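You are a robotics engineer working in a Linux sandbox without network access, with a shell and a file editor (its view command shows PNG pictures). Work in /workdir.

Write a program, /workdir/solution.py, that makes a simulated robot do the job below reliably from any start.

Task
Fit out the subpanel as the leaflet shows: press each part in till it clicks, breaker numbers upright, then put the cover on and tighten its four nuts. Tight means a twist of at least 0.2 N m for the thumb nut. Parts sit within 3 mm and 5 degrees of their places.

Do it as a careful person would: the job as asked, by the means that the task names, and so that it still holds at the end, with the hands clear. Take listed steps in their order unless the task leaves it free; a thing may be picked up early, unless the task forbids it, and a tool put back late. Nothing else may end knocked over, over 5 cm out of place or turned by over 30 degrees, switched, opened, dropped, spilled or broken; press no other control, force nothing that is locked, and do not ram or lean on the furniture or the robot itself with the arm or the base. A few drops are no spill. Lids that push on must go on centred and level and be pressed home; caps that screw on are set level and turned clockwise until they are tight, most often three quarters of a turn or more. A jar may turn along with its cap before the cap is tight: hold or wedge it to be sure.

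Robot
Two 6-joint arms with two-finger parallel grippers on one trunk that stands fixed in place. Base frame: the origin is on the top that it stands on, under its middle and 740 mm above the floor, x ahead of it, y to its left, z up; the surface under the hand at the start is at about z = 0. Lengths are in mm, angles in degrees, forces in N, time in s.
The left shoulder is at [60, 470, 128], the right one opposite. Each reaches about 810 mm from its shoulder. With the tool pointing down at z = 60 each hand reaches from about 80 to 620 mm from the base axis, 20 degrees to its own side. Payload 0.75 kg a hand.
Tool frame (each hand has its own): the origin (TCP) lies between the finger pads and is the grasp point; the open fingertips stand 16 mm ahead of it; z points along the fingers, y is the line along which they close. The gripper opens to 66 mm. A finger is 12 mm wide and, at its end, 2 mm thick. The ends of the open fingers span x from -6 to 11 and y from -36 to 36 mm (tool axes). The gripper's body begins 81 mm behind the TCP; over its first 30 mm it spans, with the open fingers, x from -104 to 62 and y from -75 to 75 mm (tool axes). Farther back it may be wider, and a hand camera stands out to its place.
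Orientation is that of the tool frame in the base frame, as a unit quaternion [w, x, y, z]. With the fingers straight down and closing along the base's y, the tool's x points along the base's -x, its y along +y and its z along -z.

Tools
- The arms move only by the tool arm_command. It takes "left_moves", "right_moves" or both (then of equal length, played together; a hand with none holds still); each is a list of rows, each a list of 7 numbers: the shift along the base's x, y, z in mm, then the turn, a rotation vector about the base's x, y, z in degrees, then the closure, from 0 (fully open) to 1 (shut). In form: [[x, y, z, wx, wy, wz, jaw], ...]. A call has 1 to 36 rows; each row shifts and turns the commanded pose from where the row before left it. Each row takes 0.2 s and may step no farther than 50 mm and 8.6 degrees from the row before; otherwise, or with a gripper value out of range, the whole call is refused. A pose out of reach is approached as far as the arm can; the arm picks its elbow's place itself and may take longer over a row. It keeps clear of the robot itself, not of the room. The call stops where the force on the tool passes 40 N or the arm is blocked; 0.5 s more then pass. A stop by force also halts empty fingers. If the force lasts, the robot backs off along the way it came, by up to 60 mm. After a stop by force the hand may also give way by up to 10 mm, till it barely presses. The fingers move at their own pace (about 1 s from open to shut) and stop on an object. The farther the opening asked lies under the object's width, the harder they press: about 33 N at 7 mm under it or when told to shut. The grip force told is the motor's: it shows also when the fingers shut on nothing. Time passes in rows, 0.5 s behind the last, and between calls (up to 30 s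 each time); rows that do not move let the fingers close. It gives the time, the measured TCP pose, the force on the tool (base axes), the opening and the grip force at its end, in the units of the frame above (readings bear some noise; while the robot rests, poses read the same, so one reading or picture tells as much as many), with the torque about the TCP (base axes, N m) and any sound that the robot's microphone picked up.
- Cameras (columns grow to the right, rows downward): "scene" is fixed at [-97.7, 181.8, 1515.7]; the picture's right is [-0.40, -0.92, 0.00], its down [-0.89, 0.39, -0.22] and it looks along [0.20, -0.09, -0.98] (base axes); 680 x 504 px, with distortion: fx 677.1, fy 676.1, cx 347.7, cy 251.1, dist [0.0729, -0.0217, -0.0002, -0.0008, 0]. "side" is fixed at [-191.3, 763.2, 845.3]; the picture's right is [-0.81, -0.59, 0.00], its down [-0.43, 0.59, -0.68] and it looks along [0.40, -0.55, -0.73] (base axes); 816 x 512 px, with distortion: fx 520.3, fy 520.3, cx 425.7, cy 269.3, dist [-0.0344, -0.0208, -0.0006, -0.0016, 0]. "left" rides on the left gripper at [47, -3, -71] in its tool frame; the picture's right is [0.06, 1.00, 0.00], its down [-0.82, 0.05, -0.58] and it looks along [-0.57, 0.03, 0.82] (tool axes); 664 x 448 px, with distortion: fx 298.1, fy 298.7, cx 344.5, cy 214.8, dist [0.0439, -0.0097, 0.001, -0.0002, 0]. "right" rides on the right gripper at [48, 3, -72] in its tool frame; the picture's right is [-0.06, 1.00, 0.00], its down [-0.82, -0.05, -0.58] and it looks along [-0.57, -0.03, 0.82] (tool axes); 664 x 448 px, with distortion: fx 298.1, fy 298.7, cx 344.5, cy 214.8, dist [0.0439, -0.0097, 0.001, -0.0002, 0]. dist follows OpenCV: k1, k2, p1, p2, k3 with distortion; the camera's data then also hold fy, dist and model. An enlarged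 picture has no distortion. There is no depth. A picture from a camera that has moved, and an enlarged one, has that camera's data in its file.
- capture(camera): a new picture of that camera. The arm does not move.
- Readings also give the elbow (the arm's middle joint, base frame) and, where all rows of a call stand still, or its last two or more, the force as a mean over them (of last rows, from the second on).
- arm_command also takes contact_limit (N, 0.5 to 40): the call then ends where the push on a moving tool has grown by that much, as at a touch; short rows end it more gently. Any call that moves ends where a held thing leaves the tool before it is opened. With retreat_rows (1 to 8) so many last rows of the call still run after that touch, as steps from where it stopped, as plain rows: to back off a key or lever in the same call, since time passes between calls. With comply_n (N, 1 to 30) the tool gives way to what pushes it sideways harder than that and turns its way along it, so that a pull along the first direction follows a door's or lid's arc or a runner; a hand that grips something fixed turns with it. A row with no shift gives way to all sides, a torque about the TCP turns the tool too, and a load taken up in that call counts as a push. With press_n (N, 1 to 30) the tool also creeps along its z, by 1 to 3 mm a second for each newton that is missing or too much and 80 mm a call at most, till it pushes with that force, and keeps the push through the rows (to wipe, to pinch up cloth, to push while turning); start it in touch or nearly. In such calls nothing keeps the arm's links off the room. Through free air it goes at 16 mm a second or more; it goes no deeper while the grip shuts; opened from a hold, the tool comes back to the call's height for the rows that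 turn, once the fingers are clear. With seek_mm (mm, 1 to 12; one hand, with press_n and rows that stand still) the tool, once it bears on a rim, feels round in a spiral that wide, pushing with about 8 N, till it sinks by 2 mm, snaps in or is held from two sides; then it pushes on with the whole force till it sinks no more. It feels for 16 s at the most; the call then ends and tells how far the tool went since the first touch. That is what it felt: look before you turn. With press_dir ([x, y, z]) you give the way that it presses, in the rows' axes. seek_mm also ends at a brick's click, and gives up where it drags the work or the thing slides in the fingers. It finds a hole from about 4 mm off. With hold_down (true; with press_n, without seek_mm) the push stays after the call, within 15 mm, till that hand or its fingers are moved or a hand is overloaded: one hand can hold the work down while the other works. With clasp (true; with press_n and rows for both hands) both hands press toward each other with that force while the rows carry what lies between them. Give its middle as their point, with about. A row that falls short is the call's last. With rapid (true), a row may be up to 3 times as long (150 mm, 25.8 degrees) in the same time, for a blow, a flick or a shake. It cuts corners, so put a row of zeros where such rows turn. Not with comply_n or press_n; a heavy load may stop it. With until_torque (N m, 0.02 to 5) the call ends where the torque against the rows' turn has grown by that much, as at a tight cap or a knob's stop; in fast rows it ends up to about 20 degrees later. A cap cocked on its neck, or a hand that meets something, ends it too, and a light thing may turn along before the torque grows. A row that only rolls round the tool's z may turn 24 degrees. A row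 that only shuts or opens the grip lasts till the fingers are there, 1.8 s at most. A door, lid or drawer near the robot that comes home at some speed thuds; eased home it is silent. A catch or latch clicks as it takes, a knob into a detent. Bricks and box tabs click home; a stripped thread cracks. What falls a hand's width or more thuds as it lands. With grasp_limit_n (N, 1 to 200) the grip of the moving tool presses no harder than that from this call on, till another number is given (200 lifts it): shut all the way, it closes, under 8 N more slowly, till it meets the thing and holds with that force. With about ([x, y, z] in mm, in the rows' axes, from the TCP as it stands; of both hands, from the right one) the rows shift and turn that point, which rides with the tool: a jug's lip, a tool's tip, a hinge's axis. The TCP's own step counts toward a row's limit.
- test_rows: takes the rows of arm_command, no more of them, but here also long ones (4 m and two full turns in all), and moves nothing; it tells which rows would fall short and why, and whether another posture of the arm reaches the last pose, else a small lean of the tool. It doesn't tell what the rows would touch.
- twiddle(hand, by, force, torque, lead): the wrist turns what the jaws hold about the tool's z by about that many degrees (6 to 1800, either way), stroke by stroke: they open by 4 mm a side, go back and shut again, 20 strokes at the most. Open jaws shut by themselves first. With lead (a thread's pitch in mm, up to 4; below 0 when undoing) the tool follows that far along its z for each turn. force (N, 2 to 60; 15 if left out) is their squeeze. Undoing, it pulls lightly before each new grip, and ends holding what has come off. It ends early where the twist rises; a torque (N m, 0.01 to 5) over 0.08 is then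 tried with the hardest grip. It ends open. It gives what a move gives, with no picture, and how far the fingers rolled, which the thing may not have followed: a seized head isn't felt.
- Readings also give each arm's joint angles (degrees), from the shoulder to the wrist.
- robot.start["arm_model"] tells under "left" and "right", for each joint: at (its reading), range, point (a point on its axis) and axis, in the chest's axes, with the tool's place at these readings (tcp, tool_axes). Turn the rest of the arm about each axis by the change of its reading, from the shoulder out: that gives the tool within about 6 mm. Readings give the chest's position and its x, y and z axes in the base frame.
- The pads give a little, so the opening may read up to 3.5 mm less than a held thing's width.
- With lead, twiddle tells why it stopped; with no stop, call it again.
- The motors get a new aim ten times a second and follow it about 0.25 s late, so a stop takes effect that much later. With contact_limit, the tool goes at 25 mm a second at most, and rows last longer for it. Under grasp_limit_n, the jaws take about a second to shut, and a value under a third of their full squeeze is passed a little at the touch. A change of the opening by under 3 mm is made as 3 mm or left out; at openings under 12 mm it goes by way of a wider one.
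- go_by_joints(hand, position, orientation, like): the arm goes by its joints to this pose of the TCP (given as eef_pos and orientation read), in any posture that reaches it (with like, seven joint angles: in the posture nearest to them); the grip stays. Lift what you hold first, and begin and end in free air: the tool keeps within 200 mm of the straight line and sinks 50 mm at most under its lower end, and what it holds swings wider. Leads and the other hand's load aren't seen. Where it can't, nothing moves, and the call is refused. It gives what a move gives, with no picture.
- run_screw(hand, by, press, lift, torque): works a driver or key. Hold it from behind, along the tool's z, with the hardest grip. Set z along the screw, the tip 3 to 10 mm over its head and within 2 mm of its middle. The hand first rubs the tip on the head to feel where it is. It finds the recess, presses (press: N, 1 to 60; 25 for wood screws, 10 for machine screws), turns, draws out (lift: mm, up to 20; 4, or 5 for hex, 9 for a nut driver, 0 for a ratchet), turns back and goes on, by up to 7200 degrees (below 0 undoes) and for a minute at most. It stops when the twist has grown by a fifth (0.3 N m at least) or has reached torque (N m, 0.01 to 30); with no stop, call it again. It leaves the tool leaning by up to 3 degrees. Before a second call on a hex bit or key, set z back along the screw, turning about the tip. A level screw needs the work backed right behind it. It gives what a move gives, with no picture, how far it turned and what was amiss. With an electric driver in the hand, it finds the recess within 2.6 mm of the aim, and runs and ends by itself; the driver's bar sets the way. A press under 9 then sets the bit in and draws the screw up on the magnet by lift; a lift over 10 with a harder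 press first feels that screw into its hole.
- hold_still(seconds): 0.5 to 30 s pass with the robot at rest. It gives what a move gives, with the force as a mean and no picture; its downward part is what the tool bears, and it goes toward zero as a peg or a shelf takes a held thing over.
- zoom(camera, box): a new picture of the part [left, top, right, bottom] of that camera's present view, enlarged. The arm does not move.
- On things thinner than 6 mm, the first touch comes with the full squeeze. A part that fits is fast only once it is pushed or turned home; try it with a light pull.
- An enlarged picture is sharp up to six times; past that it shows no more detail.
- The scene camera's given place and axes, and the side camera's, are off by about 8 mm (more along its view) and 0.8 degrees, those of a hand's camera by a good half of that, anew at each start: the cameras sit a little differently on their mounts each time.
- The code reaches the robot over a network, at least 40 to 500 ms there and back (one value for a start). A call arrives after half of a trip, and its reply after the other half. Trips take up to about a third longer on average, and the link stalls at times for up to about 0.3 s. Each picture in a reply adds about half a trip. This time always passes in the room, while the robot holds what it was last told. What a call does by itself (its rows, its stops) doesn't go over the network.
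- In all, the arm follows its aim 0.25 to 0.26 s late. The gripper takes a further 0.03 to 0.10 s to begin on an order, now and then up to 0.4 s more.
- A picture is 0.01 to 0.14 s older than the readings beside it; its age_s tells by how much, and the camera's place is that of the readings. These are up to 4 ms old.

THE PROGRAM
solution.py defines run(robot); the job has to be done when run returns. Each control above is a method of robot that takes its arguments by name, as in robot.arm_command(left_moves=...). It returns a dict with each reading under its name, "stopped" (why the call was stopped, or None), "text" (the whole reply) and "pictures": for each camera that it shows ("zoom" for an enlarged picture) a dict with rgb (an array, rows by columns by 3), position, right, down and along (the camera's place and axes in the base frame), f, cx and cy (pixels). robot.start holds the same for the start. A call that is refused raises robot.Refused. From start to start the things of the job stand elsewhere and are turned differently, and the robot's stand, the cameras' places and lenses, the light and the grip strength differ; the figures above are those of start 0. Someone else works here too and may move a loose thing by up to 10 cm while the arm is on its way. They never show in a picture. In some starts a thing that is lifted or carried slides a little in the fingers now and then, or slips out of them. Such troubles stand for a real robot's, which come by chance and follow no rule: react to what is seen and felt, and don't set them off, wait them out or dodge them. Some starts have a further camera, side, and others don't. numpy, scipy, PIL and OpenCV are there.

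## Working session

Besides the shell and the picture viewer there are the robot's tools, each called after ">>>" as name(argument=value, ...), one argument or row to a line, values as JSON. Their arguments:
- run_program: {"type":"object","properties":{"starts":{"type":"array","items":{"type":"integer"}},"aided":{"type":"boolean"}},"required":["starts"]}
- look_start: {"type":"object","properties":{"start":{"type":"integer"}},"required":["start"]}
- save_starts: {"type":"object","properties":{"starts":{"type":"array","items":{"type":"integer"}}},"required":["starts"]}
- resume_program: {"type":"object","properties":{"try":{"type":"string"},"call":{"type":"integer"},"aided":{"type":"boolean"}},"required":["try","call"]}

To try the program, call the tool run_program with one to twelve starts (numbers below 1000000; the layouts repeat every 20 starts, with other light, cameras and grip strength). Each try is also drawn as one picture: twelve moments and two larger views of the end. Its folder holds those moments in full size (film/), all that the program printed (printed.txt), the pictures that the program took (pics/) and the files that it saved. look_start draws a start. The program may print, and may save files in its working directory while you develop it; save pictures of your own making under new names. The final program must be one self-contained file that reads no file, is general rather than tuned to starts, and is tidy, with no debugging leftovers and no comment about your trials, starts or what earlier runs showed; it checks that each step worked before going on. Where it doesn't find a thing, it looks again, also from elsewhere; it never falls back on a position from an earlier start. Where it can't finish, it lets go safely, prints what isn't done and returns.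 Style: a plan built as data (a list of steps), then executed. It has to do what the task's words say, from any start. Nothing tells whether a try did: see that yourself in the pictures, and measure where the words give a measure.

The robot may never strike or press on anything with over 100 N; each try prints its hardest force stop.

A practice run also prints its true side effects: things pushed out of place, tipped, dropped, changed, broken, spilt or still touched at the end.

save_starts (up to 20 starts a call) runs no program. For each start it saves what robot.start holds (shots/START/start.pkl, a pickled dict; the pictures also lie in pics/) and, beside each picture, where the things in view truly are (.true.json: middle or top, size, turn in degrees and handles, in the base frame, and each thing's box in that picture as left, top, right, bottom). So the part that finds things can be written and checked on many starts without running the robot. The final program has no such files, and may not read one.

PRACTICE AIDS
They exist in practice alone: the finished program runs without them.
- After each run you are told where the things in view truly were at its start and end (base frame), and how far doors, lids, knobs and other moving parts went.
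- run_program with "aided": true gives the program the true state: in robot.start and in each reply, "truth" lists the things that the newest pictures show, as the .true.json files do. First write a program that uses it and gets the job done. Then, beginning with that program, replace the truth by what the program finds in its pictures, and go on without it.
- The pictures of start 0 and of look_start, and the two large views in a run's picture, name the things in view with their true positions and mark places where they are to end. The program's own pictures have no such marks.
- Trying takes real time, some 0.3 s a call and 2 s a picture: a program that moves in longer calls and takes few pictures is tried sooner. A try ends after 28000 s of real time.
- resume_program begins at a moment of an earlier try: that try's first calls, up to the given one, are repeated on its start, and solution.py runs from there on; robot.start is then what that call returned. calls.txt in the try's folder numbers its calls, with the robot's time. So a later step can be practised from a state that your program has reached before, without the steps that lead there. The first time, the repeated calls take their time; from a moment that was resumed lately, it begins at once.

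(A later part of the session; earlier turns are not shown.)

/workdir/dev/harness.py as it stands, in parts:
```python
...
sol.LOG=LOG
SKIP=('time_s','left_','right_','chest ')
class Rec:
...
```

```bash
cd /workdir && cat > dev/lowstats.py <<'E'
import re,glob,sys,collections,numpy as np
S=collections.defaultdict(list)
for f in sorted(glob.glob(sys.argv[1]+'/log.txt')):
    kind=None; last=None; prs=[]
    for l in open(f):
        m=re.match(r'#\d+ gripped (\D+) ',l)
        if m: kind=m.group(1)
        m=re.match(r'#(\d+) lower (\d+) \[([^\]]*)\]',l)
        if m: last=(int(m.group(1)),float(m.group(3).split()[2])); first=True
        m=re.match(r'#(\d+) press (\d+) (\S+) (\S+) \[([^\]]*)\] (\w+)',l)
        if m and last:
            if m.group(6)=='True': S[kind].append((last[1],float(m.group(4)),float(m.group(5).split()[2]),f[9:-8],int(m.group(1))-last[0])); last=None
for k,v in S.items():
    a=np.array([x[:3] for x in v]); print(k,len(v),'height',np.percentile(a[:,0],[0,10,50,90,100]).round(1),'sink',np.percentile(a[:,1],[0,10,50,90,100]).round(1),'force',np.percentile(a[:,2],[0,10,50,90,100]).round(1),'late',[(x[3],x[4]) for x in v if x[4]>4])
E
python dev/lowstats.py 'runs/029*'; sed -n 160,190p runs/029_start36/log.txt | cut -c1-200
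```

```text
bushing 30 height [0.7 1.1 1.4 2.3 2.5] sink [-3.  -1.3 -1.2 -0.9 -0.6] force [14.5 18.3 19.2 21.4 26.2] late []
neutral bar 8 height [-0.2  0.2  0.7  1.6  2.1] sink [-1.9 -1.8 -1.2 -1.1 -1. ] force [19.3 19.3 19.6 23.5 29.6] late [('start34', 11)]
ground bar 9 height [-0.5  0.4  1.3  1.6  2. ] sink [-1.7 -1.3 -1.1 -0.7 -0.4] force [17.6 18.  20.2 22.  22. ] late []
lug cover 18 height [-0.3  0.3  1.1  3.4  5.6] sink [-5.4 -3.1 -1.4 -1.  -0.9] force [17.6 17.8 18.9 20.  20.4] late [('start37', 8)]
double breaker 9 height [1.3 1.3 1.4 2.1 2.4] sink [-1.6 -1.5 -1.3 -1.2 -1.1] force [15.7 16.6 25.6 29.8 29.8] late []
red breaker 27 height [0.4 0.5 0.9 1.6 2.3] sink [-1.5 -1.4 -1.2 -1.  -0.9] force [17.3 18.5 21.3 26.7 29. ] late []
yellow breaker 9 height [0.8 0.9 1.2 1.5 1.6] sink [-1.4 -1.4 -1.3 -1.1 -0.9] force [18.2 18.7 20.  27.4 28.9] late []
blue breaker 15 height [0.8 1.2 1.5 1.7 2.4] sink [-2.1 -1.4 -1.2 -0.9 -0.7] force [17.  18.6 19.7 24.2 25.9] late []
#239 press 19 1.0 -1.81 [ 1.56 -2.17 18.25] False
#240 press 28 1.04 -1.9 [ 1.1  -1.72 31.4 ] False
#241 press 36 0.93 -1.99 [ 0.86 -1.55 32.5 ] False
#246 settle left [ 0.15 -0.26 -2.31 -0.05  0.23  0.1 ]
#248 press 20 1.0 -0.19 [ 0.21 -0.46 22.87] False
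#249 press 30 0.87 -0.19 [ 0.28  0.08 28.69] False
#250 press 37 0.91 -0.28 [ 0.85 -1.11 33.31] False
#251 >> arm_command stopped in row 4 (left hand): the force on the tool passed its limit at 44 N (the readings are from after the stop); the commanded pose is now the measured one ['stops so far: 1, t
#251 press 46 1.02 0.51 [ 0.8  0.4 -0.4] False
#252 >> arm_command None ['stops so far: 1, the hardest at 44 N']
#253 >> arm_command None ['stops so far: 1, the hardest at 44 N']
#254 >> arm_command None ['stops so far: 1, the hardest at 44 N']
#255 >> arm_command None ['stops so far: 1, the hardest at 44 N']
#255 settle left [-0.47 -1.9   2.23 -0.56 -0.3  -0.08]
#256 >> arm_command None ['stops so far: 1, the hardest at 44 N']
#256 settle left [ 0.56  0.51 -0.51 -0.13 -0.82 -0.09]
#257 >> arm_command None ['stops so far: 1, the hardest at 44 N']
#258 >> arm_command None ['stops so far: 1, the hardest at 44 N']
#258 press 20 1.0 -0.09 [-0.1  -0.35 22.42] False
#259 >> arm_command None ['stops so far: 1, the hardest at 44 N']
#259 press 30 0.89 -0.18 [ 0.38 -0.86 30.65] False
#260 >> arm_command None ['stops so far: 1, the hardest at 44 N']
#260 press 37 0.87 -0.18 [ 1.27 -1.7  35.94] False
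#261 >> arm_command stopped in row 3 (left hand): the force on the tool passed its limit at 42 N (the readings are from after the stop); the commanded pose is now the measured one ['stops so far: 2, t
#261 press 46 0.9 0.2 [ 0.2 -0.4  2.6] False
#262 >> arm_command None ['stops so far: 2, the hardest at 44 N']
#263 >> arm_command None ['stops so far: 2, the hardest at 44 N']
#264 >> go_by_joints None ['stops so far: 2, the hardest at 44 N']
#264 reset [-0.02 -1.45 -0.65  0.06  0.07 -0.01] [ 0.02  0.13 -2.37  0.26  0.26  0.  ]
#264 FAILED neutral bar the neutral bar did not click
#265 >> arm_command None ['stops so far: 2, the hardest at 44 N']
```

```bash
cd /workdir && sed -n 78,112p runs/029_start32/log.txt | cut -c1-200; echo; awk 'NR>=395 && NR<=775' runs/029_start35/log.txt | grep -v settle | cut -c1-150 | awk 'NR<60'
```

```text
#105 >> arm_command None ['heard: snap']
#105 press 19 1.0 -1.27 [ 1.07  2.03 19.12] True
#108 checkpoint bushing 3
#108 route bushing right True tilt 0.26 2.59 5.49 [ 550.29 -154.17 -122.44] [265.16 -22.24 -89.17]
#110 reset [ 0.26 -0.29 -0.79 -0.07  0.32  0.23] [ 1.44 -1.67  8.1   0.57 -0.76 -0.1 ]
#111 spot bushing 0.98 0.96 [ 0.02 -0.88 -0.27 -0.01 -0.02 -0.  ]
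#112 settle right [ 0.67  2.06  0.39  0.19 -0.25  0.07]
#113 settle right [-2.01 -1.36  0.98 -0.59  0.41  0.15]
#114 settle right [-0.45 -1.96  1.57 -0.8   0.04  0.04]
#115 settle right [ 0.28 -0.45  0.86  0.11 -0.07  0.06]
#116 gripped bushing 30.6 [ 1.22 -1.72  5.56  0.62  0.22  0.12]
#117 standing 0.91 [-0.43 -0.86 -0.01  0.   -0.    0.  ] [ 0.15  0.3  -1.32 -0.74 -0.38 -0.  ]
#119 hold bushing 0.96 0.31 [ 0.05  0.22 -0.05  0.84 -0.09  0.01]
#119 FAILED bushing 3 the bushing has slid too far in the fingers
#123 hold bushing 0.9 0.33 [-0.03  0.17 -0.19  0.43  0.15  0.  ]
#125 put [ 454.44 -402.87    0.24    0.31   -0.01  -90.05] 0.19 [-1.5 -0.6  8. ]
#131 checkpoint failed
#131 route bushing right True tilt 0.26 0.0 5.49 [ 454.6  -402.93  -75.07] [265.16 -22.24 -89.17]
#133 reset [-0.02 -0.45  0.13 -0.07 -0.31  0.17] [ 2.84  1.14  6.72  0.22 -0.71  0.09]
#134 spot bushing 0.97 0.94 [-0.13 -0.75 -0.2   0.04  0.01 -0.  ]
#135 settle right [-1.58 -1.54  0.03 -0.04  0.19 -0.07]
#136 settle right [-1.06 -0.82 -1.28  0.04 -0.29  0.02]
#137 gripped bushing 30.6 [-0.12  0.28 -0.26 -0.06  0.41 -0.21]
#138 standing 0.93 [-0.21  0.08 -0.01  0.   -0.    0.  ] [-0.09  0.2  -1.09 -0.64  0.28  0.  ]
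#140 hold bushing 0.95 0.31 [-0.03  0.17  0.1   0.7  -0.09 -0.  ]
#141 settle right [ 0.48  1.22 -0.92 -0.07  0.06 -0.07]
#142 settle right [ 0.95  1.54  1.44  0.18 -0.05 -0.13]
#143 settle right [ 0.73 -0.37  1.92 -0.28 -0.06 -0.08]
#145 lower 4 [-0.8   0.17  2.14 -0.19  0.17  0.1 ] [0.24 1.06 3.74]
#146 lower 6 [-0.74  0.18  2.15 -0.18  0.07  0.14] [0.04 0.39 9.26]
#147 lower 8 [-0.74  0.28  2.06 -0.17  0.07  0.14] [ 0.23  0.5  12.17]
#148 >> arm_command None ['heard: snap']
#148 press 19 1.0 -0.79 [ 0.86  1.13 21.26] True
#151 checkpoint neutral bar
#151 route neutral bar right False tilt 0.26 0.1 0.01 [ 237.24 -300.32  -82.54] [140.   4.   0.]

#343 >> arm_command None ['stops so far: 1, the hardest at 45 N']
#344 >> arm_command None ['stops so far: 1, the hardest at 45 N']
#345 >> arm_command None ['stops so far: 1, the hardest at 45 N']
#346 >> arm_command None ['stops so far: 1, the hardest at 45 N']
#347 >> arm_command None ['stops so far: 1, the hardest at 45 N']
#348 >> arm_command None ['stops so far: 1, the hardest at 45 N']
#348 lower 4 [-0.08 -0.69  1.29 -0.01 -0.08 -0.1 ] [0.66 0.86 1.59]
#349 >> arm_command None ['heard: snap', 'stops so far: 1, the hardest at 45 N']
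#349 press 19 1.0 -1.01 [ 0.3   0.25 19.06] True
#350 >> arm_command None ['stops so far: 1, the hardest at 45 N']
#351 >> arm_command None ['stops so far: 1, the hardest at 45 N']
#352 >> arm_command None ['stops so far: 1, the hardest at 45 N']
#352 checkpoint blue breaker in slot 4
#352 route blue breaker right True tilt 8.0 0.18 7.37 [ 375.25 -171.05   -0.98] [331.08  66.55   0.03]
#353 >> arm_command None ['stops so far: 1, the hardest at 45 N']
#354 >> go_by_joints None ['stops so far: 1, the hardest at 45 N']
#354 reset [-0.22 -0.26 -0.17  0.05 -0.02 -0.05] [ 0.42  1.85  6.98  0.61 -0.71  0.09]
#355 spot blue breaker 0.76 0.88 [ 0.05 -0.48 -1.16  0.04 -0.03 -0.7 ]
#356 >> arm_command None ['stops so far: 1, the hardest at 45 N']
#357 >> arm_command None ['stops so far: 1, the hardest at 45 N']
#358 >> arm_command None ['stops so far: 1, the hardest at 45 N']
#358 gripped blue breaker 43.1 [ 1.34 -0.96 -0.11 -0.04 -0.02 -0.01]
#359 standing 0.7 [ 0.17 -1.   -0.01  0.01 -0.01 -0.12] [-0.78  1.   -1.66  0.16  0.42  0.31]
#360 >> arm_command None ['stops so far: 1, the hardest at 45 N']
#361 hold blue breaker 0.7 0.67 [-0.05  0.56 -0.21  0.54  0.09 -0.01]
#362 >> arm_command None ['stops so far: 1, the hardest at 45 N']
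#363 >> arm_command None ['stops so far: 1, the hardest at 45 N']
#364 >> arm_command None ['stops so far: 1, the hardest at 45 N']
#365 >> arm_command None ['stops so far: 1, the hardest at 45 N']
#366 >> arm_command None ['stops so far: 1, the hardest at 45 N']
#366 lower 4 [ 0.56 -1.2   1.65 -0.2   0.23  0.33] [-1.   -1.33  6.32]
#367 >> arm_command None ['stops so far: 1, the hardest at 45 N']
#367 lower 6 [ 0.61 -0.94  1.56 -0.05  0.19  0.28] [ 0.77  2.5  10.37]
#368 >> arm_command None ['stops so far: 1, the hardest at 45 N']
#368 lower 8 [ 0.83 -0.71  1.52  0.2   0.02  0.23] [ 1.26  2.8  12.15]
#369 >> arm_command None ['heard: snap', 'stops so far: 1, the hardest at 45 N']
#369 press 19 1.0 -1.1 [ 1.36  3.19 19.68] True
#370 >> arm_command None ['stops so far: 1, the hardest at 45 N']
#371 >> arm_command None ['stops so far: 1, the hardest at 45 N']
#372 >> arm_command None ['stops so far: 1, the hardest at 45 N']
#372 checkpoint yellow breaker in slot 5
#372 route yellow breaker right True tilt 0.26 1.71 12.49 [ 161.59 -127.89    6.79] [331.09  40.05   0.03]
#373 >> arm_command None ['stops so far: 1, the hardest at 45 N']
#374 >> go_by_joints None ['stops so far: 1, the hardest at 45 N']
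#374 reset [ 0.2  -0.25 -0.17  0.04 -0.05  0.29] [ 2.42  1.66  3.42  0.43 -0.07  0.08]
#375 spot yellow breaker 0.68 0.86 [ 0.06 -1.34 -0.75 -0.09 -0.15 -0.32]
#376 >> arm_command None ['stops so far: 1, the hardest at 45 N']
#377 >> arm_command None ['stops so far: 1, the hardest at 45 N']
#378 >> arm_command None ['stops so far: 1, the hardest at 45 N']
#379 >> arm_command None ['stops so far: 1, the hardest at 45 N']
#379 gripped yellow breaker 43.1 [ 1.05 -0.54 -0.77 -0.1  -0.12 -0.11]
#380 standing 0.67 [ 0.39 -0.4  -0.   -0.   -0.01  0.37] [-0.13 -0.63 -1.49 -0.31  0.01 -0.73]
#381 >> arm_command None ['stops so far: 1, the hardest at 45 N']
#382 hold yellow breaker 0.73 0.52 [-0.22 -0.26 -0.16 -0.16  0.21 -0.14]
#383 >> arm_command None ['stops so far: 1, the hardest at 45 N']
#384 >> arm_command None ['stops so far: 1, the hardest at 45 N']
#385 >> arm_command None ['stops so far: 1, the hardest at 45 N']
#386 >> arm_command None ['stops so far: 1, the hardest at 45 N']
#387 >> arm_command None ['stops so far: 1, the hardest at 45 N']
```

```bash
cd /workdir && sed -i "s/SKIP=('time_s','left_','right_','chest ')/SKIP=('time_s','left_','right_','chest ','stops so far')/" dev/harness.py; grep -v "None \['stops so far[^']*'\]$" runs/029_start35/log.txt | awk -F'[# ]' '($2>=318 && $2<=337) || ($2>=500 && $2<=605)' | cut -c1-170 | head -150
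```

```text
#319 hold double breaker 0.6 2.44 [-1.   -0.96 -0.93 -0.44  0.8  -0.89]
#320 settle left [-0.07  0.65 -0.42  0.33 -0.14  0.25]
#322 lower 4 [ 1.14 -0.18  2.81 -0.16 -0.29 -0.23] [ 1.81 -1.97  0.49]
#323 lower 6 [ 1.22 -0.38  2.52 -0.17 -0.29 -0.23] [-0.1   0.    6.03]
#324 lower 8 [ 1.32 -0.38  2.43 -0.15 -0.37 -0.33] [-0.11  0.35  9.93]
#325 press 19 1.0 -0.48 [ 0.47 -0.72 19.53] False
#326 >> arm_command None ['heard: snap', 'stops so far: 1, the hardest at 45 N']
#326 press 28 0.97 -1.59 [ 0.82 -0.98 25.62] True
#329 checkpoint red breaker in slot 3
#329 route red breaker right True tilt 16.0 0.2 5.98 [ 267.88 -161.54    3.99] [331.06  93.05   0.03]
#332 reset [ 0.11 -0.34  0.1   0.01 -0.48  0.03] [ 1.39  0.44  3.92  0.38 -0.26 -0.05]
#333 spot red breaker 0.79 0.69 [-0.37 -0.46 -1.16  0.25  0.18 -1.01]
#335 settle right [-0.43 -0.48 -0.72  0.04  0.24 -0.26]
#336 settle right [-0.74  0.36 -0.59  0.12 -0.15 -0.  ]
#337 gripped red breaker 43.1 [ 0.13 -1.29 -0.25 -0.05 -0.1   0.2 ]
#500 settle left [-0.58 -0.52  0.53 -0.42 -0.06  0.04]
#502 lower 4 [ 0.03  0.79 11.15  0.13 -0.14  0.01] [ 0.78 -0.45  3.29]
#503 lower 6 [ 0.08  0.89 11.    0.06 -0.09  0.02] [ 1.67 -1.38 10.55]
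#504 lower 8 [ 0.08  0.87 11.    0.02 -0.08  0.07] [ 1.45 -1.94 11.88]
#507 hold thumb nut 0.9 0.67 [ 0.02  0.04 -0.3  -1.2   0.02 -0.  ]
#508 settle left [-0.24 -0.98 -1.1   0.3  -0.07  0.13]
#509 settle left [ 0.25 -0.44  1.3   0.08 -0.3   0.52]
#511 lower 4 [ 0.09  0.72 11.26 -0.35 -0.32  0.05] [ 0.41  0.38 10.42]
#512 lower 6 [ 0.01  0.72 11.18 -0.33 -0.37  0.32] [0.28 0.04 9.57]
#513 lower 8 [ 0.02  0.66 11.17 -0.39 -0.41  0.3 ] [ 1.91 -2.04 11.4 ]
#516 hold thumb nut 0.9 1.04 [ 0.03 -0.04 -0.34 -2.36  0.01 -0.01]
#517 settle left [ 2.11 -0.76  0.54 -0.24 -0.02  0.01]
#518 settle left [-0.7   0.14  0.42 -0.02  0.56 -0.45]
#520 lower 4 [ 3.13 -1.37 15.19 -0.59 -0.25  0.24] [-0.25 -0.01  7.59]
#521 lower 6 [ 3.05 -1.38 15.12 -0.55 -0.3   0.3 ] [ 0.65 -0.64  6.66]
#522 lower 8 [ 3.05 -1.28 15.11 -0.55 -0.27  0.31] [ 0.68  0.11 10.45]
#525 hold thumb nut 0.89 1.0 [ 0.04  0.02 -0.42 -1.94 -0.01 -0.  ]
#526 settle left [-0.83  0.79 -1.85  0.28 -0.   -0.41]
#527 settle left [-0.06  0.01  0.12  0.06 -0.18 -0.4 ]
#529 lower 4 [-0.14  0.93 11.14  0.03 -0.26  0.31] [ 0.72 -1.35  6.51]
#530 lower 6 [-0.16  0.95 11.03  0.03 -0.21  0.25] [ 0.91 -0.28  9.92]
#531 lower 8 [-0.09  0.94 11.11 -0.   -0.18  0.29] [ 0.51  0.12 12.6 ]
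#534 hold thumb nut 0.9 0.62 [ 0.03  0.03 -0.22 -1.25 -0.01 -0.  ]
#535 settle left [ 0.27  0.7  -1.34  0.23  0.05  0.16]
#537 lower 4 [-0.05  0.81 11.01  0.09 -0.01  0.05] [-0.23  0.81  9.58]
#538 lower 6 [-0.06  0.92 11.    0.08 -0.01 -0.01] [ 0.3  -0.01  9.99]
#539 lower 8 [-0.05  0.87 10.89  0.01 -0.02  0.04] [ 0.23 -0.12 13.39]
#542 hold thumb nut 0.89 0.59 [ 0.01  0.04 -0.23 -1.14  0.04 -0.  ]
#543 settle left [-0.15 -0.88 -1.66  0.09 -0.13 -0.06]
#544 settle left [ 1.31  0.51 -0.16  0.07 -0.2   0.49]
#545 settle left [ 0.31  0.35  0.65 -0.05  0.09 -0.29]
#547 lower 4 [-1.18 -3.04 14.94 -0.75 -0.47  0.2 ] [-0.37  1.03 11.18]
#548 lower 6 [-1.23 -3.06 14.98 -0.7  -0.57  0.33] [ 0.45  0.51 11.18]
#549 lower 8 [-1.24 -3.16 14.88 -0.7  -0.57  0.33] [-0.1   0.57 13.24]
#552 hold thumb nut 0.9 1.04 [ 0.04 -0.03 -0.3  -2.44  0.13 -0.01]
#553 settle left [ 1.09  1.21 -0.87  0.16  0.07  0.02]
#554 settle left [-0.54 -0.37  1.12 -0.38  0.22 -0.63]
#556 lower 4 [ 2.89  0.84 15.05 -0.22 -0.34 -0.04] [-0.6   1.05 11.35]
#557 lower 6 [ 2.89  0.84 15.05 -0.22 -0.34  0.01] [-0.2   0.   11.33]
#558 lower 8 [ 2.84  0.82 15.04 -0.26 -0.29  0.06] [ 0.07  0.83 12.99]
#561 hold thumb nut 0.89 0.7 [ 0.01 -0.02 -0.17 -1.7   0.26 -0.  ]
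#562 settle left [ 1.51  1.14 -1.19  0.01  0.09  0.42]
#563 settle left [-0.27 -0.22  1.15 -0.47  0.29 -0.95]
#565 lower 4 [ 2.   -1.85 14.73 -0.39 -0.26  0.31] [-0.47 -0.42  8.83]
#566 lower 6 [ 2.02 -1.74 14.68 -0.45 -0.11  0.26] [0.08 0.31 9.81]
#567 lower 8 [ 2.03 -1.8  14.62 -0.38 -0.09  0.24] [-0.35  0.76 13.44]
#570 hold thumb nut 0.89 1.03 [ 0.03 -0.12 -0.24 -2.71  0.13 -0.01]
#571 settle left [-1.32  0.   -2.39  0.2   0.12 -0.27]
#572 settle left [ 1.23 -0.04  1.66 -0.24 -0.52  0.46]
#573 settle left [ 0.14 -0.71  0.38 -0.27 -0.17  0.16]
#575 lower 4 [-0.11  0.77 11.01  0.06 -0.11 -0.02] [ 0.34  0.18 10.  ]
#576 lower 6 [-0.01  0.88 10.91  0.06 -0.1   0.01] [ 0.08  1.03 10.96]
#577 lower 8 [-0.04  0.84 10.88 -0.02 -0.06 -0.  ] [ 0.21  0.06 12.57]
#580 hold thumb nut 0.9 0.9 [ 0.01  0.04 -0.11 -2.34 -0.05 -0.01]
#580 FAILED thumb nut 1 the thumb nut does not go into its place
#584 hold thumb nut 0.81 1.05 [-0.    0.29 -0.45 -1.55 -0.28 -0.  ]
#586 put [418.91 473.54   2.1    0.32  -0.12 -89.94] 2.05 [-4.8 -0.5 11. ]
#593 checkpoint failed
#593 route thumb nut left True tilt 0.26 0.74 1.89 [420.34 473.66 -90.35] [ 232.02  187.25 -149.97]
#595 reset [ 0.1  -0.31  0.08 -0.06 -0.19 -0.03] [ 4.32  1.11  5.51 -0.13 -1.11  0.1 ]
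#596 spot thumb nut 0.71 0.94 [ 1.07  0.07  0.37 -0.02 -0.01  0.  ]
#597 settle left [-3.2   0.15 -0.67  0.    0.21 -0.06]
#598 settle left [ 0.68  0.25  0.41 -0.   -0.7  -0.  ]
#599 settle left [ 0.19 -1.65 -0.78  0.06 -0.11 -0.12]
#600 settle left [ 0.56 -0.41  0.19  0.38 -0.13 -0.14]
#601 gripped thumb nut 23.4 [ 0.27 -0.36  0.09  0.84  0.09  0.3 ]
#602 standing 0.62 [-0.21 -0.66 -0.   -0.   -0.    0.  ] [-0.05  0.51 -0.73  0.66 -0.09  0.  ]
#604 hold thumb nut 0.69 2.2 [-0.   -1.16  0.92 -5.48 -0.26 -0.01]
#605 settle left [ 0.26  0.22  0.15  0.05 -0.01  0.08]
```

```bash
cd /workdir && grep -H " hold " runs/029*/log.txt | sed 's/runs.029_start//; s/.log.txt:/ /' | awk '{for(i=1;i<=NF;i++) if($i ~ /^\[/){ if($(i-1)>1.2) print; break}}' | cut -c1-130; sed -n 148,160p runs/029_start36/log.txt | cut -c1-170; grep -B12 "^#502 lower" runs/029_start35/log.txt | grep -v "stops so" | cut -c1-150
```

```text
30 #150 hold neutral bar 0.61 3.45 [ 0.09 -0.75 -2.54 -1.57 -0.04  0.  ]
30 #165 hold neutral bar 0.44 2.45 [-0.25  0.87 -1.1   2.1   0.38 -0.4 ]
30 #301 hold red breaker 0.68 1.44 [-0.14  0.96  0.62  1.48  0.18 -0.01]
30 #323 hold blue breaker 0.65 1.33 [ 0.04  0.27  0.98  0.82 -0.09 -0.09]
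30 #413 hold blue breaker 0.64 2.98 [ 1.78 -1.4   0.1  -1.64 -1.96 -0.65]
30 #459 hold thumb nut 0.76 1.73 [-0.07 -0.95  0.71 -4.27 -0.05  0.01]
31 #160 hold neutral bar 0.49 3.38 [ 0.15  1.36 -1.41  3.08 -0.29 -0.16]
31 #208 hold ground bar 0.69 1.71 [-0.34 -0.8   0.55 -1.53  0.89 -0.13]
32 #160 hold neutral bar 0.64 1.24 [-0.04 -0.58  0.45 -1.13 -0.42  0.62]
32 #196 hold ground bar 0.75 2.06 [-0.48 -1.06  0.46 -2.02  1.27 -0.24]
32 #544 hold thumb nut 0.54 1.5 [ 0.03  0.78 -1.07  1.18 -0.03  0.  ]
33 #171 hold neutral bar 0.56 1.26 [-0.2   0.53 -0.7   0.69  0.34 -0.2 ]
33 #188 hold ground bar 0.78 2.31 [-0.18  0.09 -2.1   0.21  0.31 -0.6 ]
33 #273 hold lug cover 0.71 2.75 [ 1.35  0.87 -1.65  1.27 -2.32 -0.07]
33 #294 hold lug cover 0.81 1.45 [ 0.02  0.99 -0.68  1.73 -0.16 -0.  ]
33 #393 hold red breaker 0.8 1.25 [-0.31 -0.87  0.52 -1.22  0.18 -0.11]
33 #414 hold blue breaker 0.67 7.08 [ 0.46 -0.54 -6.6  -0.41 -0.56 -0.33]
33 #656 hold thumb nut 0.86 1.72 [-0.06 -0.48 -0.88 -3.45 -0.1   0.01]
33 #955 hold thumb nut 0.82 2.01 [ 0.1  -1.17  1.02 -3.75  0.13 -0.02]
34 #160 hold neutral bar 0.61 1.74 [-0.3   0.96 -1.08 -0.4   0.55 -0.05]
34 #192 hold ground bar 0.68 2.72 [-0.04 -1.28  1.26 -2.15  0.17 -0.01]
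34 #204 hold ground bar 0.71 2.2 [-0.52 -1.02  0.16 -3.03  1.16  0.05]
34 #216 hold ground bar 0.73 1.62 [-0.09 -0.75  0.13 -2.42  0.34 -0.1 ]
34 #228 hold ground bar 0.69 1.67 [-0.   -0.83  0.12 -2.57  0.08 -0.1 ]
34 #250 hold ground bar 0.67 2.11 [-0.09 -1.09  0.11 -3.27  0.11  0.01]
34 #496 hold cover 0.73 1.74 [ 0.12 -0.9  -0.16  0.22 -0.24 -0.21]
34 #504 hold cover 0.71 3.69 [-0.06 -0.11  0.58  0.85  0.44 -0.1 ]
34 #513 hold cover 0.7 2.3 [-0.01 -0.25 -0.05  0.83  0.04  0.04]
34 #535 hold thumb nut 0.82 1.65 [-0.05 -0.86  0.77 -3.64 -0.01 -0.01]
35 #154 hold neutral bar 0.5 2.36 [-0.31  1.22 -1.26 -0.89  0.17 -0.55]
35 #195 hold ground bar 0.64 2.11 [-0.06 -0.91  1.03 -1.57  0.52 -0.19]
35 #291 hold double breaker 0.59 2.87 [ 1.16  0.32  1.46 -0.42 -1.15  0.59]
35 #299 hold double breaker 0.46 3.0 [ 0.67  2.01  0.67  1.98 -0.59  0.37]
35 #309 hold double breaker 0.55 2.14 [-0.26 -1.35 -0.69 -1.45  0.05  0.43]
35 #319 hold double breaker 0.6 2.44 [-1.   -0.96 -0.93 -0.44  0.8  -0.89]
35 #464 hold cover 0.81 21.56 [ 0.25  1.07 -1.24 -7.17 -0.89 -0.01]
35 #481 hold thumb nut 0.68 1.5 [-0.06 -0.66  0.68 -3.59 -0.09 -0.01]
35 #491 hold thumb nut 0.82 1.36 [ 0.08 -0.7   0.45 -4.01 -0.04 -0.01]
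35 #604 hold thumb nut 0.69 2.2 [-0.   -1.16  0.92 -5.48 -0.26 -0.01]
35 #771 hold thumb nut 0.55 1.5 [ 0.09 -0.55 -0.97 -2.13 -0.31 -0.02]
35 #845 hold thumb nut 0.46 1.86 [-0.06  0.85 -0.59  5.2  -0.05 -0.  ]
35 #868 hold thumb nut 0.48 3.05 [ 0.07  0.64 -2.22  3.53  0.06 -0.  ]
35 #879 hold thumb nut 0.48 1.26 [-0.02  0.32  0.99  1.12 -0.07  0.  ]
36 #188 hold neutral bar 0.46 2.78 [ 0.28  0.31  1.73  1.87  0.08 -0.33]
36 #230 hold neutral bar 0.49 1.89 [-0.09  0.86 -0.96 -0.77  0.18 -0.99]
37 #186 hold neutral bar 0.46 1.78 [-0.07 -0.91  0.76 -1.38  0.28  0.07]
37 #207 hold ground bar 0.73 2.87 [-0.37 -1.43  1.13 -2.34  0.82  0.02]
37 #492 hold thumb nut 0.74 1.59 [-0.06 -0.82  0.61 -4.24  0.1  -0.  ]
37 #798 hold thumb nut 0.56 1.77 [-0.01 -0.27 -0.97 -3.12  0.21  0.02]
38 #140 hold neutral bar 0.57 2.03 [ 0.1  -0.11  0.78  1.97 -0.53  0.12]
38 #172 hold ground bar 0.7 1.83 [-0.06  0.87 -0.47  2.06  0.34  0.08]
38 #436 hold cover 0.72 2.86 [ 0.15 -0.36  0.08  0.82  0.27  0.15]
38 #554 hold thumb nut 0.77 1.75 [ 0.03 -0.21  0.43 -4.66 -0.3   0.01]
39 #67 hold bushing 0.84 1.29 [ 0.05 -0.58  0.9  -1.16 -0.04 -0.  ]
39 #189 hold neutral bar 0.5 1.93 [-0.02  1.72 -0.06  1.38 -0.29 -0.1 ]
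39 #232 hold neutral bar 0.3 1.69 [ 0.09 -0.05 -1.34 -0.33  0.87  0.88]
39 #269 hold neutral bar 0.47 1.29 [ 0.24  0.23  0.87  0.6  -0.48  0.14]
39 #302 hold ground bar 0.66 2.19 [-0.21 -1.01  1.4  -0.89  0.51  0.07]
39 #374 hold lug cover 0.84 1.24 [ 0.21 -0.23  0.88  0.93 -0.24 -0.01]
39 #429 hold red breaker 0.6 2.23 [ 0.92 -0.46  1.37  0.09 -0.73 -0.35]
39 #438 hold red breaker 0.57 2.22 [-0.49  0.06 -1.73 -0.69  0.38 -0.04]
39 #577 hold cover 0.77 1.53 [ 0.23 -0.3  -0.16  0.11 -0.25  0.25]
39 #593 hold thumb nut 0.81 1.57 [-0.01 -0.82  0.66 -3.84 -0.22 -0.02]
39 #604 hold thumb nut 0.93 2.14 [-0.01 -1.03  0.76 -6.16  0.19 -0.01]
#225 settle left [-0.61  0.3  -0.08  0.22  0.06 -0.34]
#226 settle left [-0.14 -0.15 -0.44 -0.11 -0.05  0.21]
#227 gripped neutral bar 9.0 [-0.3   0.1  -0.2  -0.02  0.07  0.38]
#228 standing 0.62 [-0.06  0.48  0.    0.   -0.    0.01] [ 0.11 -1.    1.52  0.52 -0.4   0.19]
#230 hold neutral bar 0.49 1.89 [-0.09  0.86 -0.96 -0.77  0.18 -0.99]
#231 settle left [-1.   -1.76  0.98 -0.01 -0.02 -0.17]
#232 settle left [ 1.93 -1.56  3.87 -0.02 -0.85  0.23]
#233 settle left [-0.25  0.05  2.09  0.33 -0.44  0.18]
#235 lower 4 [ 0.59  1.12  3.55  0.12 -0.15  0.14] [ 1.5  -1.76  7.05]
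#236 lower 6 [ 0.54  1.17  3.36  0.2  -0.19  0.06] [ 1.55 -2.1   8.01]
#237 lower 8 [-0.01  0.96  2.56  0.37 -0.28 -0.17] [ 1.31 -1.88  8.93]
#238 lower 8 [ 0.01  0.99  2.46  0.42 -0.31 -0.2 ] [ 1.02 -1.7   9.2 ]
#239 press 19 1.0 -1.81 [ 1.56 -2.17 18.25] False
#494 lower 4 [-0.2   0.9  11.43 -0.05  0.09 -0.19] [ 1.05 -0.76  8.84]
#495 lower 6 [-0.11  0.9  11.43 -0.05  0.09 -0.18] [ 0.2   0.2  12.01]
#496 lower 8 [-0.13  0.91 11.41 -0.08  0.15 -0.14] [ 1.07 -1.63 12.17]
#499 hold thumb nut 0.88 1.01 [-0.01  0.04 -0.41 -1.97  0.12 -0.  ]
#500 settle left [-0.58 -0.52  0.53 -0.42 -0.06  0.04]
#502 lower 4 [ 0.03  0.79 11.15  0.13 -0.14  0.01] [ 0.78 -0.45  3.29]
```

```bash
cd /workdir && for f in runs/029*/log.txt; do echo -n "$f: "; awk '/checkpoint thumb/{on=1} on&&/ standing /{s=$0; sub(/.*\] \[/,"",s); split(s,b," "); bz=b[3]} on&&/ lower /{s=$0; sub(/^[^[]*\[/,"",s); split(s,a," "); h=a[3]} on&&(/ hold /||/ pull /)&&h{printf "%s%s(%s) ",h,($2=="pull"?"p":""),bz; h=0}END{print ""}' $f; done; grep -h " pull " runs/029*/log.txt | awk '{printf "%s ",$3}'; echo; grep -h " put " runs/029*/log.txt | sed 's/.*\] \(-*[0-9.]*\) \[.*/\1/' | tr '\n' ' '
```

```text
runs/029_start30/log.txt: 8.03p(0.2) 5.79p(1.13) 6.98p(0.26) 7.21p(0.45) 
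runs/029_start31/log.txt: 
runs/029_start32/log.txt: 6.53p(0.58) 4.3p(2.63) 6.14p(0.79) 7.12p(0.89) 
runs/029_start33/log.txt: 6.79p(1.84) 5.81p(1.96) 6.76p(-0.06) 6.28p(2.13) 
runs/029_start34/log.txt: 8.28p(0.69) 7.68p(0.34) 11.65(0.34) 7.87p(0.34) 11.2(0.11) 7.34p(0.11) 7.15p(0.8) 
runs/029_start35/log.txt: 10.75(-2.19) 11.41(-2.19) 11.(-2.19) 11.17(-2.19) 15.11(-2.19) 11.11(-2.19) 10.89(-2.19) 14.88(-2.19) 15.04(-2.19) 14.62(-2.19) 10.88(-2.19) 9.68p(-0.73) 4.74p(2.39) 5.83p(1.03) 8.35p(0.29) 8.17p(0.29) 6.03p(0.29) 6.96p(0.29) 
runs/029_start36/log.txt: 
runs/029_start37/log.txt: 7.88p(-0.13) 7.07p(-0.1) 6.19p(0.51) 6.22p(1.29) 
runs/029_start38/log.txt: 7.28p(-0.01) 9.58p(1.49) 5.43p(1.49) 6.68p(0.48) 6.95p(0.59) 7.26p(0.59) 
runs/029_start39/log.txt: 12.91(-2.02) 9.p(-2.02) 7.89p(0.06) 7.98p(0.06) 
0.09 0.1 0.08 0.01 0.09 -0.01 0.11 0.09 -0.0 -0.0 0.1 0.02 0.0 7.72 -0.18 0.01 0.0 -0.0 0.1 0.21 8.76 6.47 5.46 0.11 0.01 0.1 0.1 0.01 0.12 1.22 -0.01 0.19 6.18 0.23 0.32 6.11 -0.0 
0.7 0.62 1.12 0.19 1.16 1.73 0.02 1.19 0.2 1.0 0.19 0.69 1.0 0.82 0.56 0.87 1.87 -1.28 -0.82 1.69 0.2 0.15 -0.17 0.79 -0.49 0.5 0.56 0.84 -0.09 0.96 0.36 2.05 1.88 1.92 0.25 0.36 1.0 0.77 -0.76 0.86 0.32 -0.72 0.21 0.42 -0.79 -0.56 1.16 -1.83 -0.83 1.36 0.06 -0.1 0.92 2.7 1.0 0.85 1.55 1.99 0.77 0.39 
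```

```bash
cd /workdir && cat > dev/lowstats.py <<'E'
import re,glob,sys,collections,numpy as np
S=collections.defaultdict(list)
for f in sorted(glob.glob(sys.argv[1]+'/log.txt')):
    kind=None; last=None; prs=[]
    for l in open(f):
        m=re.match(r'#\d+ gripped (\D+) ',l)
        if m: kind=m.group(1); upd=0; now=0
        m=re.match(r'#\d+ standing \S+ \[[^\]]*\] \[([^\]]*)\]',l)
        if m: bias=float(m.group(1).split()[2])
        m=re.match(r'#\d+ hold \D+ (\S+) (\S+) \[([^\]]*)\]',l)
        if m:
            dz=float(m.group(3).split()[2])
            if float(m.group(1))>0.45 and float(m.group(2))>1.2: upd+=dz; now=0
            else: now=dz
        m=re.match(r'#(\d+) lower (\d+) \[([^\]]*)\]',l)
        if m: last=(int(m.group(1)),float(m.group(3).split()[2]))
        m=re.match(r'#(\d+) (press .*True|pull -?0\.)',l)
        if m and last: S[kind].append((last[1],bias,upd,now)); last=None
for k,v in S.items():
    a=np.array(v); h,b,u,n=a.T
    print(k,len(v),*[f'{nm} {x.mean():.1f}+-{x.std():.2f}' for nm,x in (('h',h),('kin',h-u),('cam0',h-u+b),('cam1',h+b+n),('mix',h-u+(b+u+n+b)/3),('half',h-u+(b+u+n+b)/4))])
E
python dev/lowstats.py 'runs/029*'
```

```text
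bushing 30 h 1.6+-0.46 kin 1.5+-0.42 cam0 0.8+-0.35 cam1 0.9+-0.36 mix 1.1+-0.26 half 1.2+-0.27
neutral bar 8 h 0.8+-0.67 kin 1.0+-0.87 cam0 1.8+-1.05 cam1 1.6+-1.10 mix 1.5+-0.86 half 1.4+-0.83
ground bar 9 h 1.0+-0.68 kin 0.4+-0.31 cam0 -0.8+-0.34 cam1 -0.1+-0.71 mix -0.2+-0.32 half -0.1+-0.27
lug cover 18 h 1.5+-1.40 kin 1.5+-1.50 cam0 -0.0+-1.56 cam1 -0.0+-1.41 mix 0.5+-1.44 half 0.7+-1.44
double breaker 9 h 1.6+-0.37 kin 1.5+-0.25 cam0 -0.3+-0.19 cam1 -0.1+-0.22 mix 0.4+-0.18 half 0.7+-0.19
red breaker 27 h 1.0+-0.47 kin 1.0+-0.42 cam0 -0.3+-0.31 cam1 -0.3+-0.35 mix 0.1+-0.28 half 0.4+-0.29
yellow breaker 9 h 1.2+-0.24 kin 1.2+-0.24 cam0 -0.3+-0.34 cam1 -0.3+-0.29 mix 0.2+-0.20 half 0.4+-0.18
blue breaker 15 h 1.5+-0.32 kin 1.9+-1.89 cam0 0.2+-1.89 cam1 -0.1+-0.35 mix 0.7+-1.33 half 1.0+-1.47
thumb nut 30 h 6.9+-1.13 kin 6.9+-0.95 cam0 7.5+-0.73 cam1 7.4+-0.73 mix 7.3+-0.65 half 7.2+-0.69
```

```bash
cd /workdir && grep -v "None \['stops so far[^']*'\]$" runs/029_start35/log.txt | awk -F'[# ]' '($2>=280 && $2<=319)' | cut -c1-210 ; grep -v "None \['stops so far[^']*'\]$" runs/029_start34/log.txt | awk -F'[# ]' '($2>=150 && $2<=262) || ($2>=488 && $2<=522)' | grep -v settle| cut -c1-150
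```

```text
#281 route double breaker left True tilt 0.26 0.48 0.1 [127.33 -19.86  89.89] [331.05 132.8    0.03]
#284 reset [ 0.11 -0.86  0.25  0.01 -0.32  0.14] [ 1.17 -2.61  4.23 -0.42 -0.05 -0.02]
#285 spot double breaker 0.68 0.91 [-0.32  0.26 -2.09 -0.05 -0.11  0.64]
#286 settle left [-1.15  0.37  0.84 -0.24 -0.06 -0.05]
#287 settle left [ 0.17  0.16  0.13 -0.26 -0.07  0.11]
#288 gripped double breaker 43.5 [ 0.25  0.08  0.62 -0.32  0.08  0.12]
#289 standing 0.66 [ 0.32 -0.49 -0.   -0.   -0.01 -0.84] [-0.51  0.27 -2.19  0.82  0.16  0.62]
#291 hold double breaker 0.59 2.87 [ 1.16  0.32  1.46 -0.42 -1.15  0.59]
#292 settle left [ 0.41  0.26  1.57 -0.16 -0.14  0.13]
#294 lower 4 [ 1.64 -0.1   3.8  -0.15 -0.18  0.06] [ 0.89 -1.09  1.26]
#295 lower 6 [ 1.85 -0.25  3.57 -0.19 -0.19  0.13] [ 0.4  -0.93  6.45]
#296 lower 8 [ 1.73 -0.1   3.46 -0.24 -0.19  0.14] [ 0.72 -0.83  9.15]
#299 hold double breaker 0.46 3.0 [ 0.67  2.01  0.67  1.98 -0.59  0.37]
#300 settle left [-0.02  1.19 -2.96  0.03  0.17  0.09]
#301 settle left [-0.84 -1.68  2.4  -0.63  0.04 -0.01]
#302 settle left [-0.11 -0.05 -0.86 -0.03  0.03  0.01]
#304 lower 4 [ 2.16  1.82  4.37  0.02 -0.16  0.11] [ 0.93 -0.96  5.91]
#305 lower 6 [ 2.39  1.66  4.26 -0.02 -0.2   0.12] [ 0.51 -0.63  8.36]
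#306 lower 8 [ 2.31  1.83  4.15 -0.04 -0.22  0.12] [ 0.21 -0.55  8.97]
#309 hold double breaker 0.55 2.14 [-0.26 -1.35 -0.69 -1.45  0.05  0.43]
#310 settle left [ 0.9  -0.82 -1.74  0.05  0.08  0.15]
#311 settle left [-1.36  2.74 -1.24  0.49  0.31  0.32]
#312 settle left [ 0.7  -0.29 -1.25 -0.19 -0.13  0.19]
#314 lower 4 [ 2.17  0.24  3.43  0.07 -0.09  0.17] [0.36 0.12 3.84]
#315 lower 6 [ 2.31  0.27  3.33  0.03 -0.12  0.21] [ 0.17 -0.35  9.15]
#316 lower 8 [ 2.33  0.22  3.21 -0.01 -0.15  0.21] [-0.01  0.16 10.76]
#319 hold double breaker 0.6 2.44 [-1.   -0.96 -0.93 -0.44  0.8  -0.89]
#152 reset [-0.13 -0.65 -0.25  0.03  0.15 -0.08] [-0.13 -1.19  3.84 -0.9  -0.1   0.03]
#153 spot neutral bar 0.72 0.98 [ 1.59 -1.15  0.17  0.02 -0.02 -0.03]
#157 gripped neutral bar 8.8 [-0.13  1.24  0.36  0.04 -0.02 -0.01]
#158 standing 0.56 [-0.48  1.12  0.    0.   -0.   -0.07] [-0.03 -1.06  1.1   1.21  0.01  0.06]
#160 hold neutral bar 0.61 1.74 [-0.3   0.96 -1.08 -0.4   0.55 -0.05]
#165 lower 4 [ 0.94 -0.35  3.89  0.08  0.07  0.05] [-0.41 -0.14  5.08]
#166 lower 6 [ 0.95 -0.5   3.69  0.02  0.08  0.08] [-1.33 -0.46  8.53]
#167 lower 8 [ 0.81 -0.96  2.91  0.01  0.1   0.06] [ 0.19 -1.41  8.85]
#168 lower 8 [ 0.54 -1.36  2.32 -0.11  0.16  0.1 ] [-0.12 -1.69  9.07]
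#169 lower 8 [ 0.53 -1.46  2.13 -0.11  0.17  0.1 ] [ 0.03 -1.17  9.06]
#170 press 19 1.0 -1.28 [ 0.31 -1.29 19.92] False
#171 press 28 0.95 -1.28 [-0.33 -0.37 27.58] False
#172 press 36 0.97 -1.28 [ 0.15 -1.03 32.64] False
#180 >> arm_command None ['heard: snap']
#180 press 20 1.0 -1.12 [ 0.91  0.07 19.41] True
#182 checkpoint ground bar
#182 route ground bar right True tilt 0.26 0.21 1.77 [ 297.92 -333.75 -111.52] [368.32  12.91  -0.22]
#185 reset [ 0.26 -0.1  -0.1   0.01 -0.2   0.19] [ 2.56  0.77  2.3   0.45 -0.71  0.15]
#186 spot ground bar 0.85 0.64 [ 1.25 -0.25 -0.34  0.01 -0.08  0.62]
#189 gripped ground bar 8.8 [ 0.53 -1.21  0.37  0.15  0.11  0.28]
#190 standing 0.77 [-0.37 -0.73  0.    0.   -0.   -0.21] [ 0.07  1.42 -1.31  2.42 -0.28 -0.02]
#192 hold ground bar 0.68 2.72 [-0.04 -1.28  1.26 -2.15  0.17 -0.01]
#199 lower 4 [ 1.    1.9   5.41  0.99 -0.48  0.05] [2.92 4.79 8.27]
#200 lower 6 [ 0.96  1.83  5.4   1.19 -0.59  0.04] [ 1.47  2.78 11.59]
#201 lower 8 [ 0.93  1.91  5.28  1.33 -0.69  0.04] [ 1.24  1.24 13.13]
#204 hold ground bar 0.71 2.2 [-0.52 -1.02  0.16 -3.03  1.16  0.05]
#211 lower 4 [ 0.12  1.93  5.11  1.17 -0.53  0.18] [1.42 3.27 8.8 ]
#212 lower 6 [ 0.07  2.    5.09  1.28 -0.62  0.21] [ 0.69  1.04 11.59]
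#213 lower 8 [ 0.07  1.96  5.09  1.38 -0.77  0.2 ] [ 1.11  2.61 12.04]
#216 hold ground bar 0.73 1.62 [-0.09 -0.75  0.13 -2.42  0.34 -0.1 ]
#223 lower 4 [ 1.87  0.06  5.15  0.77 -0.48 -0.02] [0.39 0.58 9.96]
#224 lower 6 [ 1.88  0.07  5.15  0.81 -0.51 -0.02] [-0.11  0.25 11.13]
#225 lower 8 [ 1.88  0.07  5.15  0.81 -0.51 -0.02] [-0.33 -0.2  11.99]
#228 hold ground bar 0.69 1.67 [-0.   -0.83  0.12 -2.57  0.08 -0.1 ]
#233 lower 4 [ 0.88  3.03  5.55  0.55 -0.13 -0.09] [1.08 1.81 7.29]
#234 lower 6 [ 0.82  3.11  5.53  0.69 -0.2  -0.12] [0.48 0.83 7.35]
#235 lower 8 [ 0.85  3.05  5.54  0.73 -0.24 -0.12] [ 0.85  1.35 11.66]
#238 hold ground bar 0.67 0.76 [-0.06 -0.33 -0.03 -1.22  0.11  0.01]
#245 lower 4 [ 3.04  1.58  5.32  0.7  -0.28 -0.16] [ 0.13 -0.13  6.47]
#246 lower 6 [ 3.05  1.6   5.31  0.68 -0.27 -0.16] [-0.5  -0.69  6.63]
#247 lower 8 [ 3.05  1.59  5.32  0.69 -0.27 -0.16] [-0.01  0.31  8.97]
#250 hold ground bar 0.67 2.11 [-0.09 -1.09  0.11 -3.27  0.11  0.01]
#255 lower 4 [-1.83 -0.37  2.43  0.21 -0.01 -0.07] [0.2  0.53 7.55]
#256 lower 6 [-1.74 -0.49  2.14  0.19 -0.   -0.08] [ 1.03  1.36 10.21]
#257 lower 8 [-1.78 -0.57  2.04  0.23  0.06 -0.14] [ 1.03  1.57 10.88]
#258 >> arm_command None ['heard: snap']
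#258 press 19 1.0 -1.72 [ 3.4   5.53 17.55] True
#261 checkpoint lug cover 1
#261 route lug cover right False tilt 0.26 0.0 0.36 [ 410.27 -299.86  -59.94] [116.  28. -75.]
#489 reset [ 0.25 -0.02 -0.18 -0.11 -0.05  0.05] [ 2.81  0.76  3.82 -0.21 -0.72  0.25]
#490 spot cover 0.92 0.92 [-0.98 -0.29  0.36 -0.08  0.25  0.  ]
#493 gripped cover 11.6 [-1.04  0.22  0.09  0.12  0.1   0.4 ]
#494 standing 0.86 [ 0.34 -2.5   0.03 -0.02  0.01 -0.04] [ 0.16 -0.16  0.34  0.07  0.25 -0.05]
#496 hold cover 0.73 1.74 [ 0.12 -0.9  -0.16  0.22 -0.24 -0.21]
#499 lower 4 [-0.02  0.34 14.69 -0.27 -0.33 -0.08] [ 0.39 -1.6   9.27]
#500 lower 6 [-0.01  0.29 14.67 -0.29 -0.37 -0.02] [-1.24  0.21 10.93]
#501 lower 8 [ 0.03  0.29 14.57 -0.35 -0.51 -0.06] [-1.3   0.28  8.83]
#504 hold cover 0.71 3.69 [-0.06 -0.11  0.58  0.85  0.44 -0.1 ]
#508 lower 4 [ 1.11  0.99 15.2  -0.13 -0.31 -0.04] [-0.46 -0.84 10.91]
#509 lower 6 [ 1.13  0.97 15.2  -0.17 -0.34 -0.04] [-1.5   0.22 12.39]
#510 lower 8 [ 1.14  0.97 15.14 -0.24 -0.4  -0.04] [-1.41 -0.12 12.31]
#513 hold cover 0.7 2.3 [-0.01 -0.25 -0.05  0.83  0.04  0.04]
#519 lower 4 [ 1.13 -3.1   8.8   0.18 -0.25  0.2 ] [-0.54 -1.23 -1.41]
#520 lower 6 [ 1.63 -2.9   3.44  0.5  -0.24  0.03] [ 0.19 -1.14 -0.59]
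#521 lower 8 [ 1.29 -2.55  1.16  0.65 -0.18  0.  ] [-0.66 -0.06  6.1 ]
```

```bash
cd /workdir && grep -v "None \['stops so far[^']*'\]$" runs/029_start35/log.txt | grep -B22 -A8 -m1 "passed its limit" | cut -c1-190; grep -c "passed its limit" runs/029*/log.txt
```

```text
#141 put [141.16   4.49  -0.02  -0.09  -0.18  -0.05] -0.09 [-0.4 -2.   5.9]
#144 route neutral bar left True tilt 0.26 0.01 0.14 [141.13   4.63 179.95] [ 412.24  139.43 -179.97]
#147 reset [ 0.16 -0.66  0.08  0.01 -0.22  0.07] [ 2.75 -1.68  7.39 -0.93 -0.17  0.25]
#148 spot neutral bar 0.71 0.96 [ 0.36  0.23  0.11  0.   -0.   -0.06]
#149 settle left [-1.2   0.15 -0.31  0.13  0.   -0.22]
#150 settle left [-0.57 -0.36 -1.1   0.05 -0.01  0.05]
#151 gripped neutral bar 8.7 [0.75 0.08 0.29 0.03 0.15 0.13]
#152 standing 0.51 [-0.15  0.19  0.   -0.    0.   -0.02] [ 0.07 -1.45  1.65  1.15  0.02  0.01]
#154 hold neutral bar 0.5 2.36 [-0.31  1.22 -1.26 -0.89  0.17 -0.55]
#155 settle left [-0.49 -1.04  0.83 -0.17  0.11  0.24]
#156 settle left [ 0.15 -1.04  1.67  0.21 -0.26 -0.16]
#157 settle left [-0.02 -0.12  2.    0.4  -0.21 -0.08]
#159 lower 4 [ 0.24 -0.04  2.47 -0.31 -0.18  0.04] [ 1.52 -2.92  8.64]
#160 lower 6 [-0.05 -0.04  1.99 -0.27 -0.22 -0.03] [ 1.54 -2.34  7.73]
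#161 lower 8 [ 0.08 -0.58  0.97 -0.45 -0.33 -0.  ] [ 2.99 -3.81 10.32]
#162 press 19 1.0 -0.5 [ 3.14 -2.83 18.63] False
#163 press 28 1.02 -0.89 [ 3.34 -2.96 29.49] False
#164 press 36 0.97 -1.38 [ 3.34 -3.23 33.01] False
#169 settle left [ 0.54 -0.59 -0.74  0.14 -0.08  0.1 ]
#171 press 20 1.0 -0.26 [ 1.95 -1.51 22.61] False
#172 press 30 0.88 -0.37 [ 0.86 -1.32 29.26] False
#173 press 37 0.91 -0.49 [ 1.15 -1.46 34.23] False
#174 >> arm_command stopped in row 4 (left hand): the force on the tool passed its limit at 45 N (the readings are from after the stop); the commanded pose is now the measured one ['stops so
#174 press 46 0.98 0.44 [ 1.2 -0.3  1.4] False
#178 settle left [ 1.75 -1.64  2.   -0.6  -0.59 -0.16]
#179 settle left [-0.07  0.81  1.83 -0.   -0.13 -0.17]
#180 >> arm_command None ['heard: snap', 'stops so far: 1, the hardest at 45 N']
#183 reset [-0.03 -1.53 -0.73 -0.18 -0.12  0.04] [-1.08  0.59 -4.35  0.39  0.66  0.06]
#183 checkpoint ground bar
#183 route ground bar right True tilt 0.26 0.01 0.66 [ 324.53 -410.91  -68.07] [412.32 -32.77   0.03]
#186 reset [-0.12 -0.04  0.   -0.11 -0.32  0.02] [ 1.89  1.14  4.12  0.17 -0.61  0.18]
runs/029_start30/log.txt:0
runs/029_start31/log.txt:0
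runs/029_start32/log.txt:0
runs/029_start33/log.txt:0
runs/029_start34/log.txt:0
runs/029_start35/log.txt:1
runs/029_start36/log.txt:8
runs/029_start37/log.txt:0
runs/029_start38/log.txt:0
runs/029_start39/log.txt:0
```

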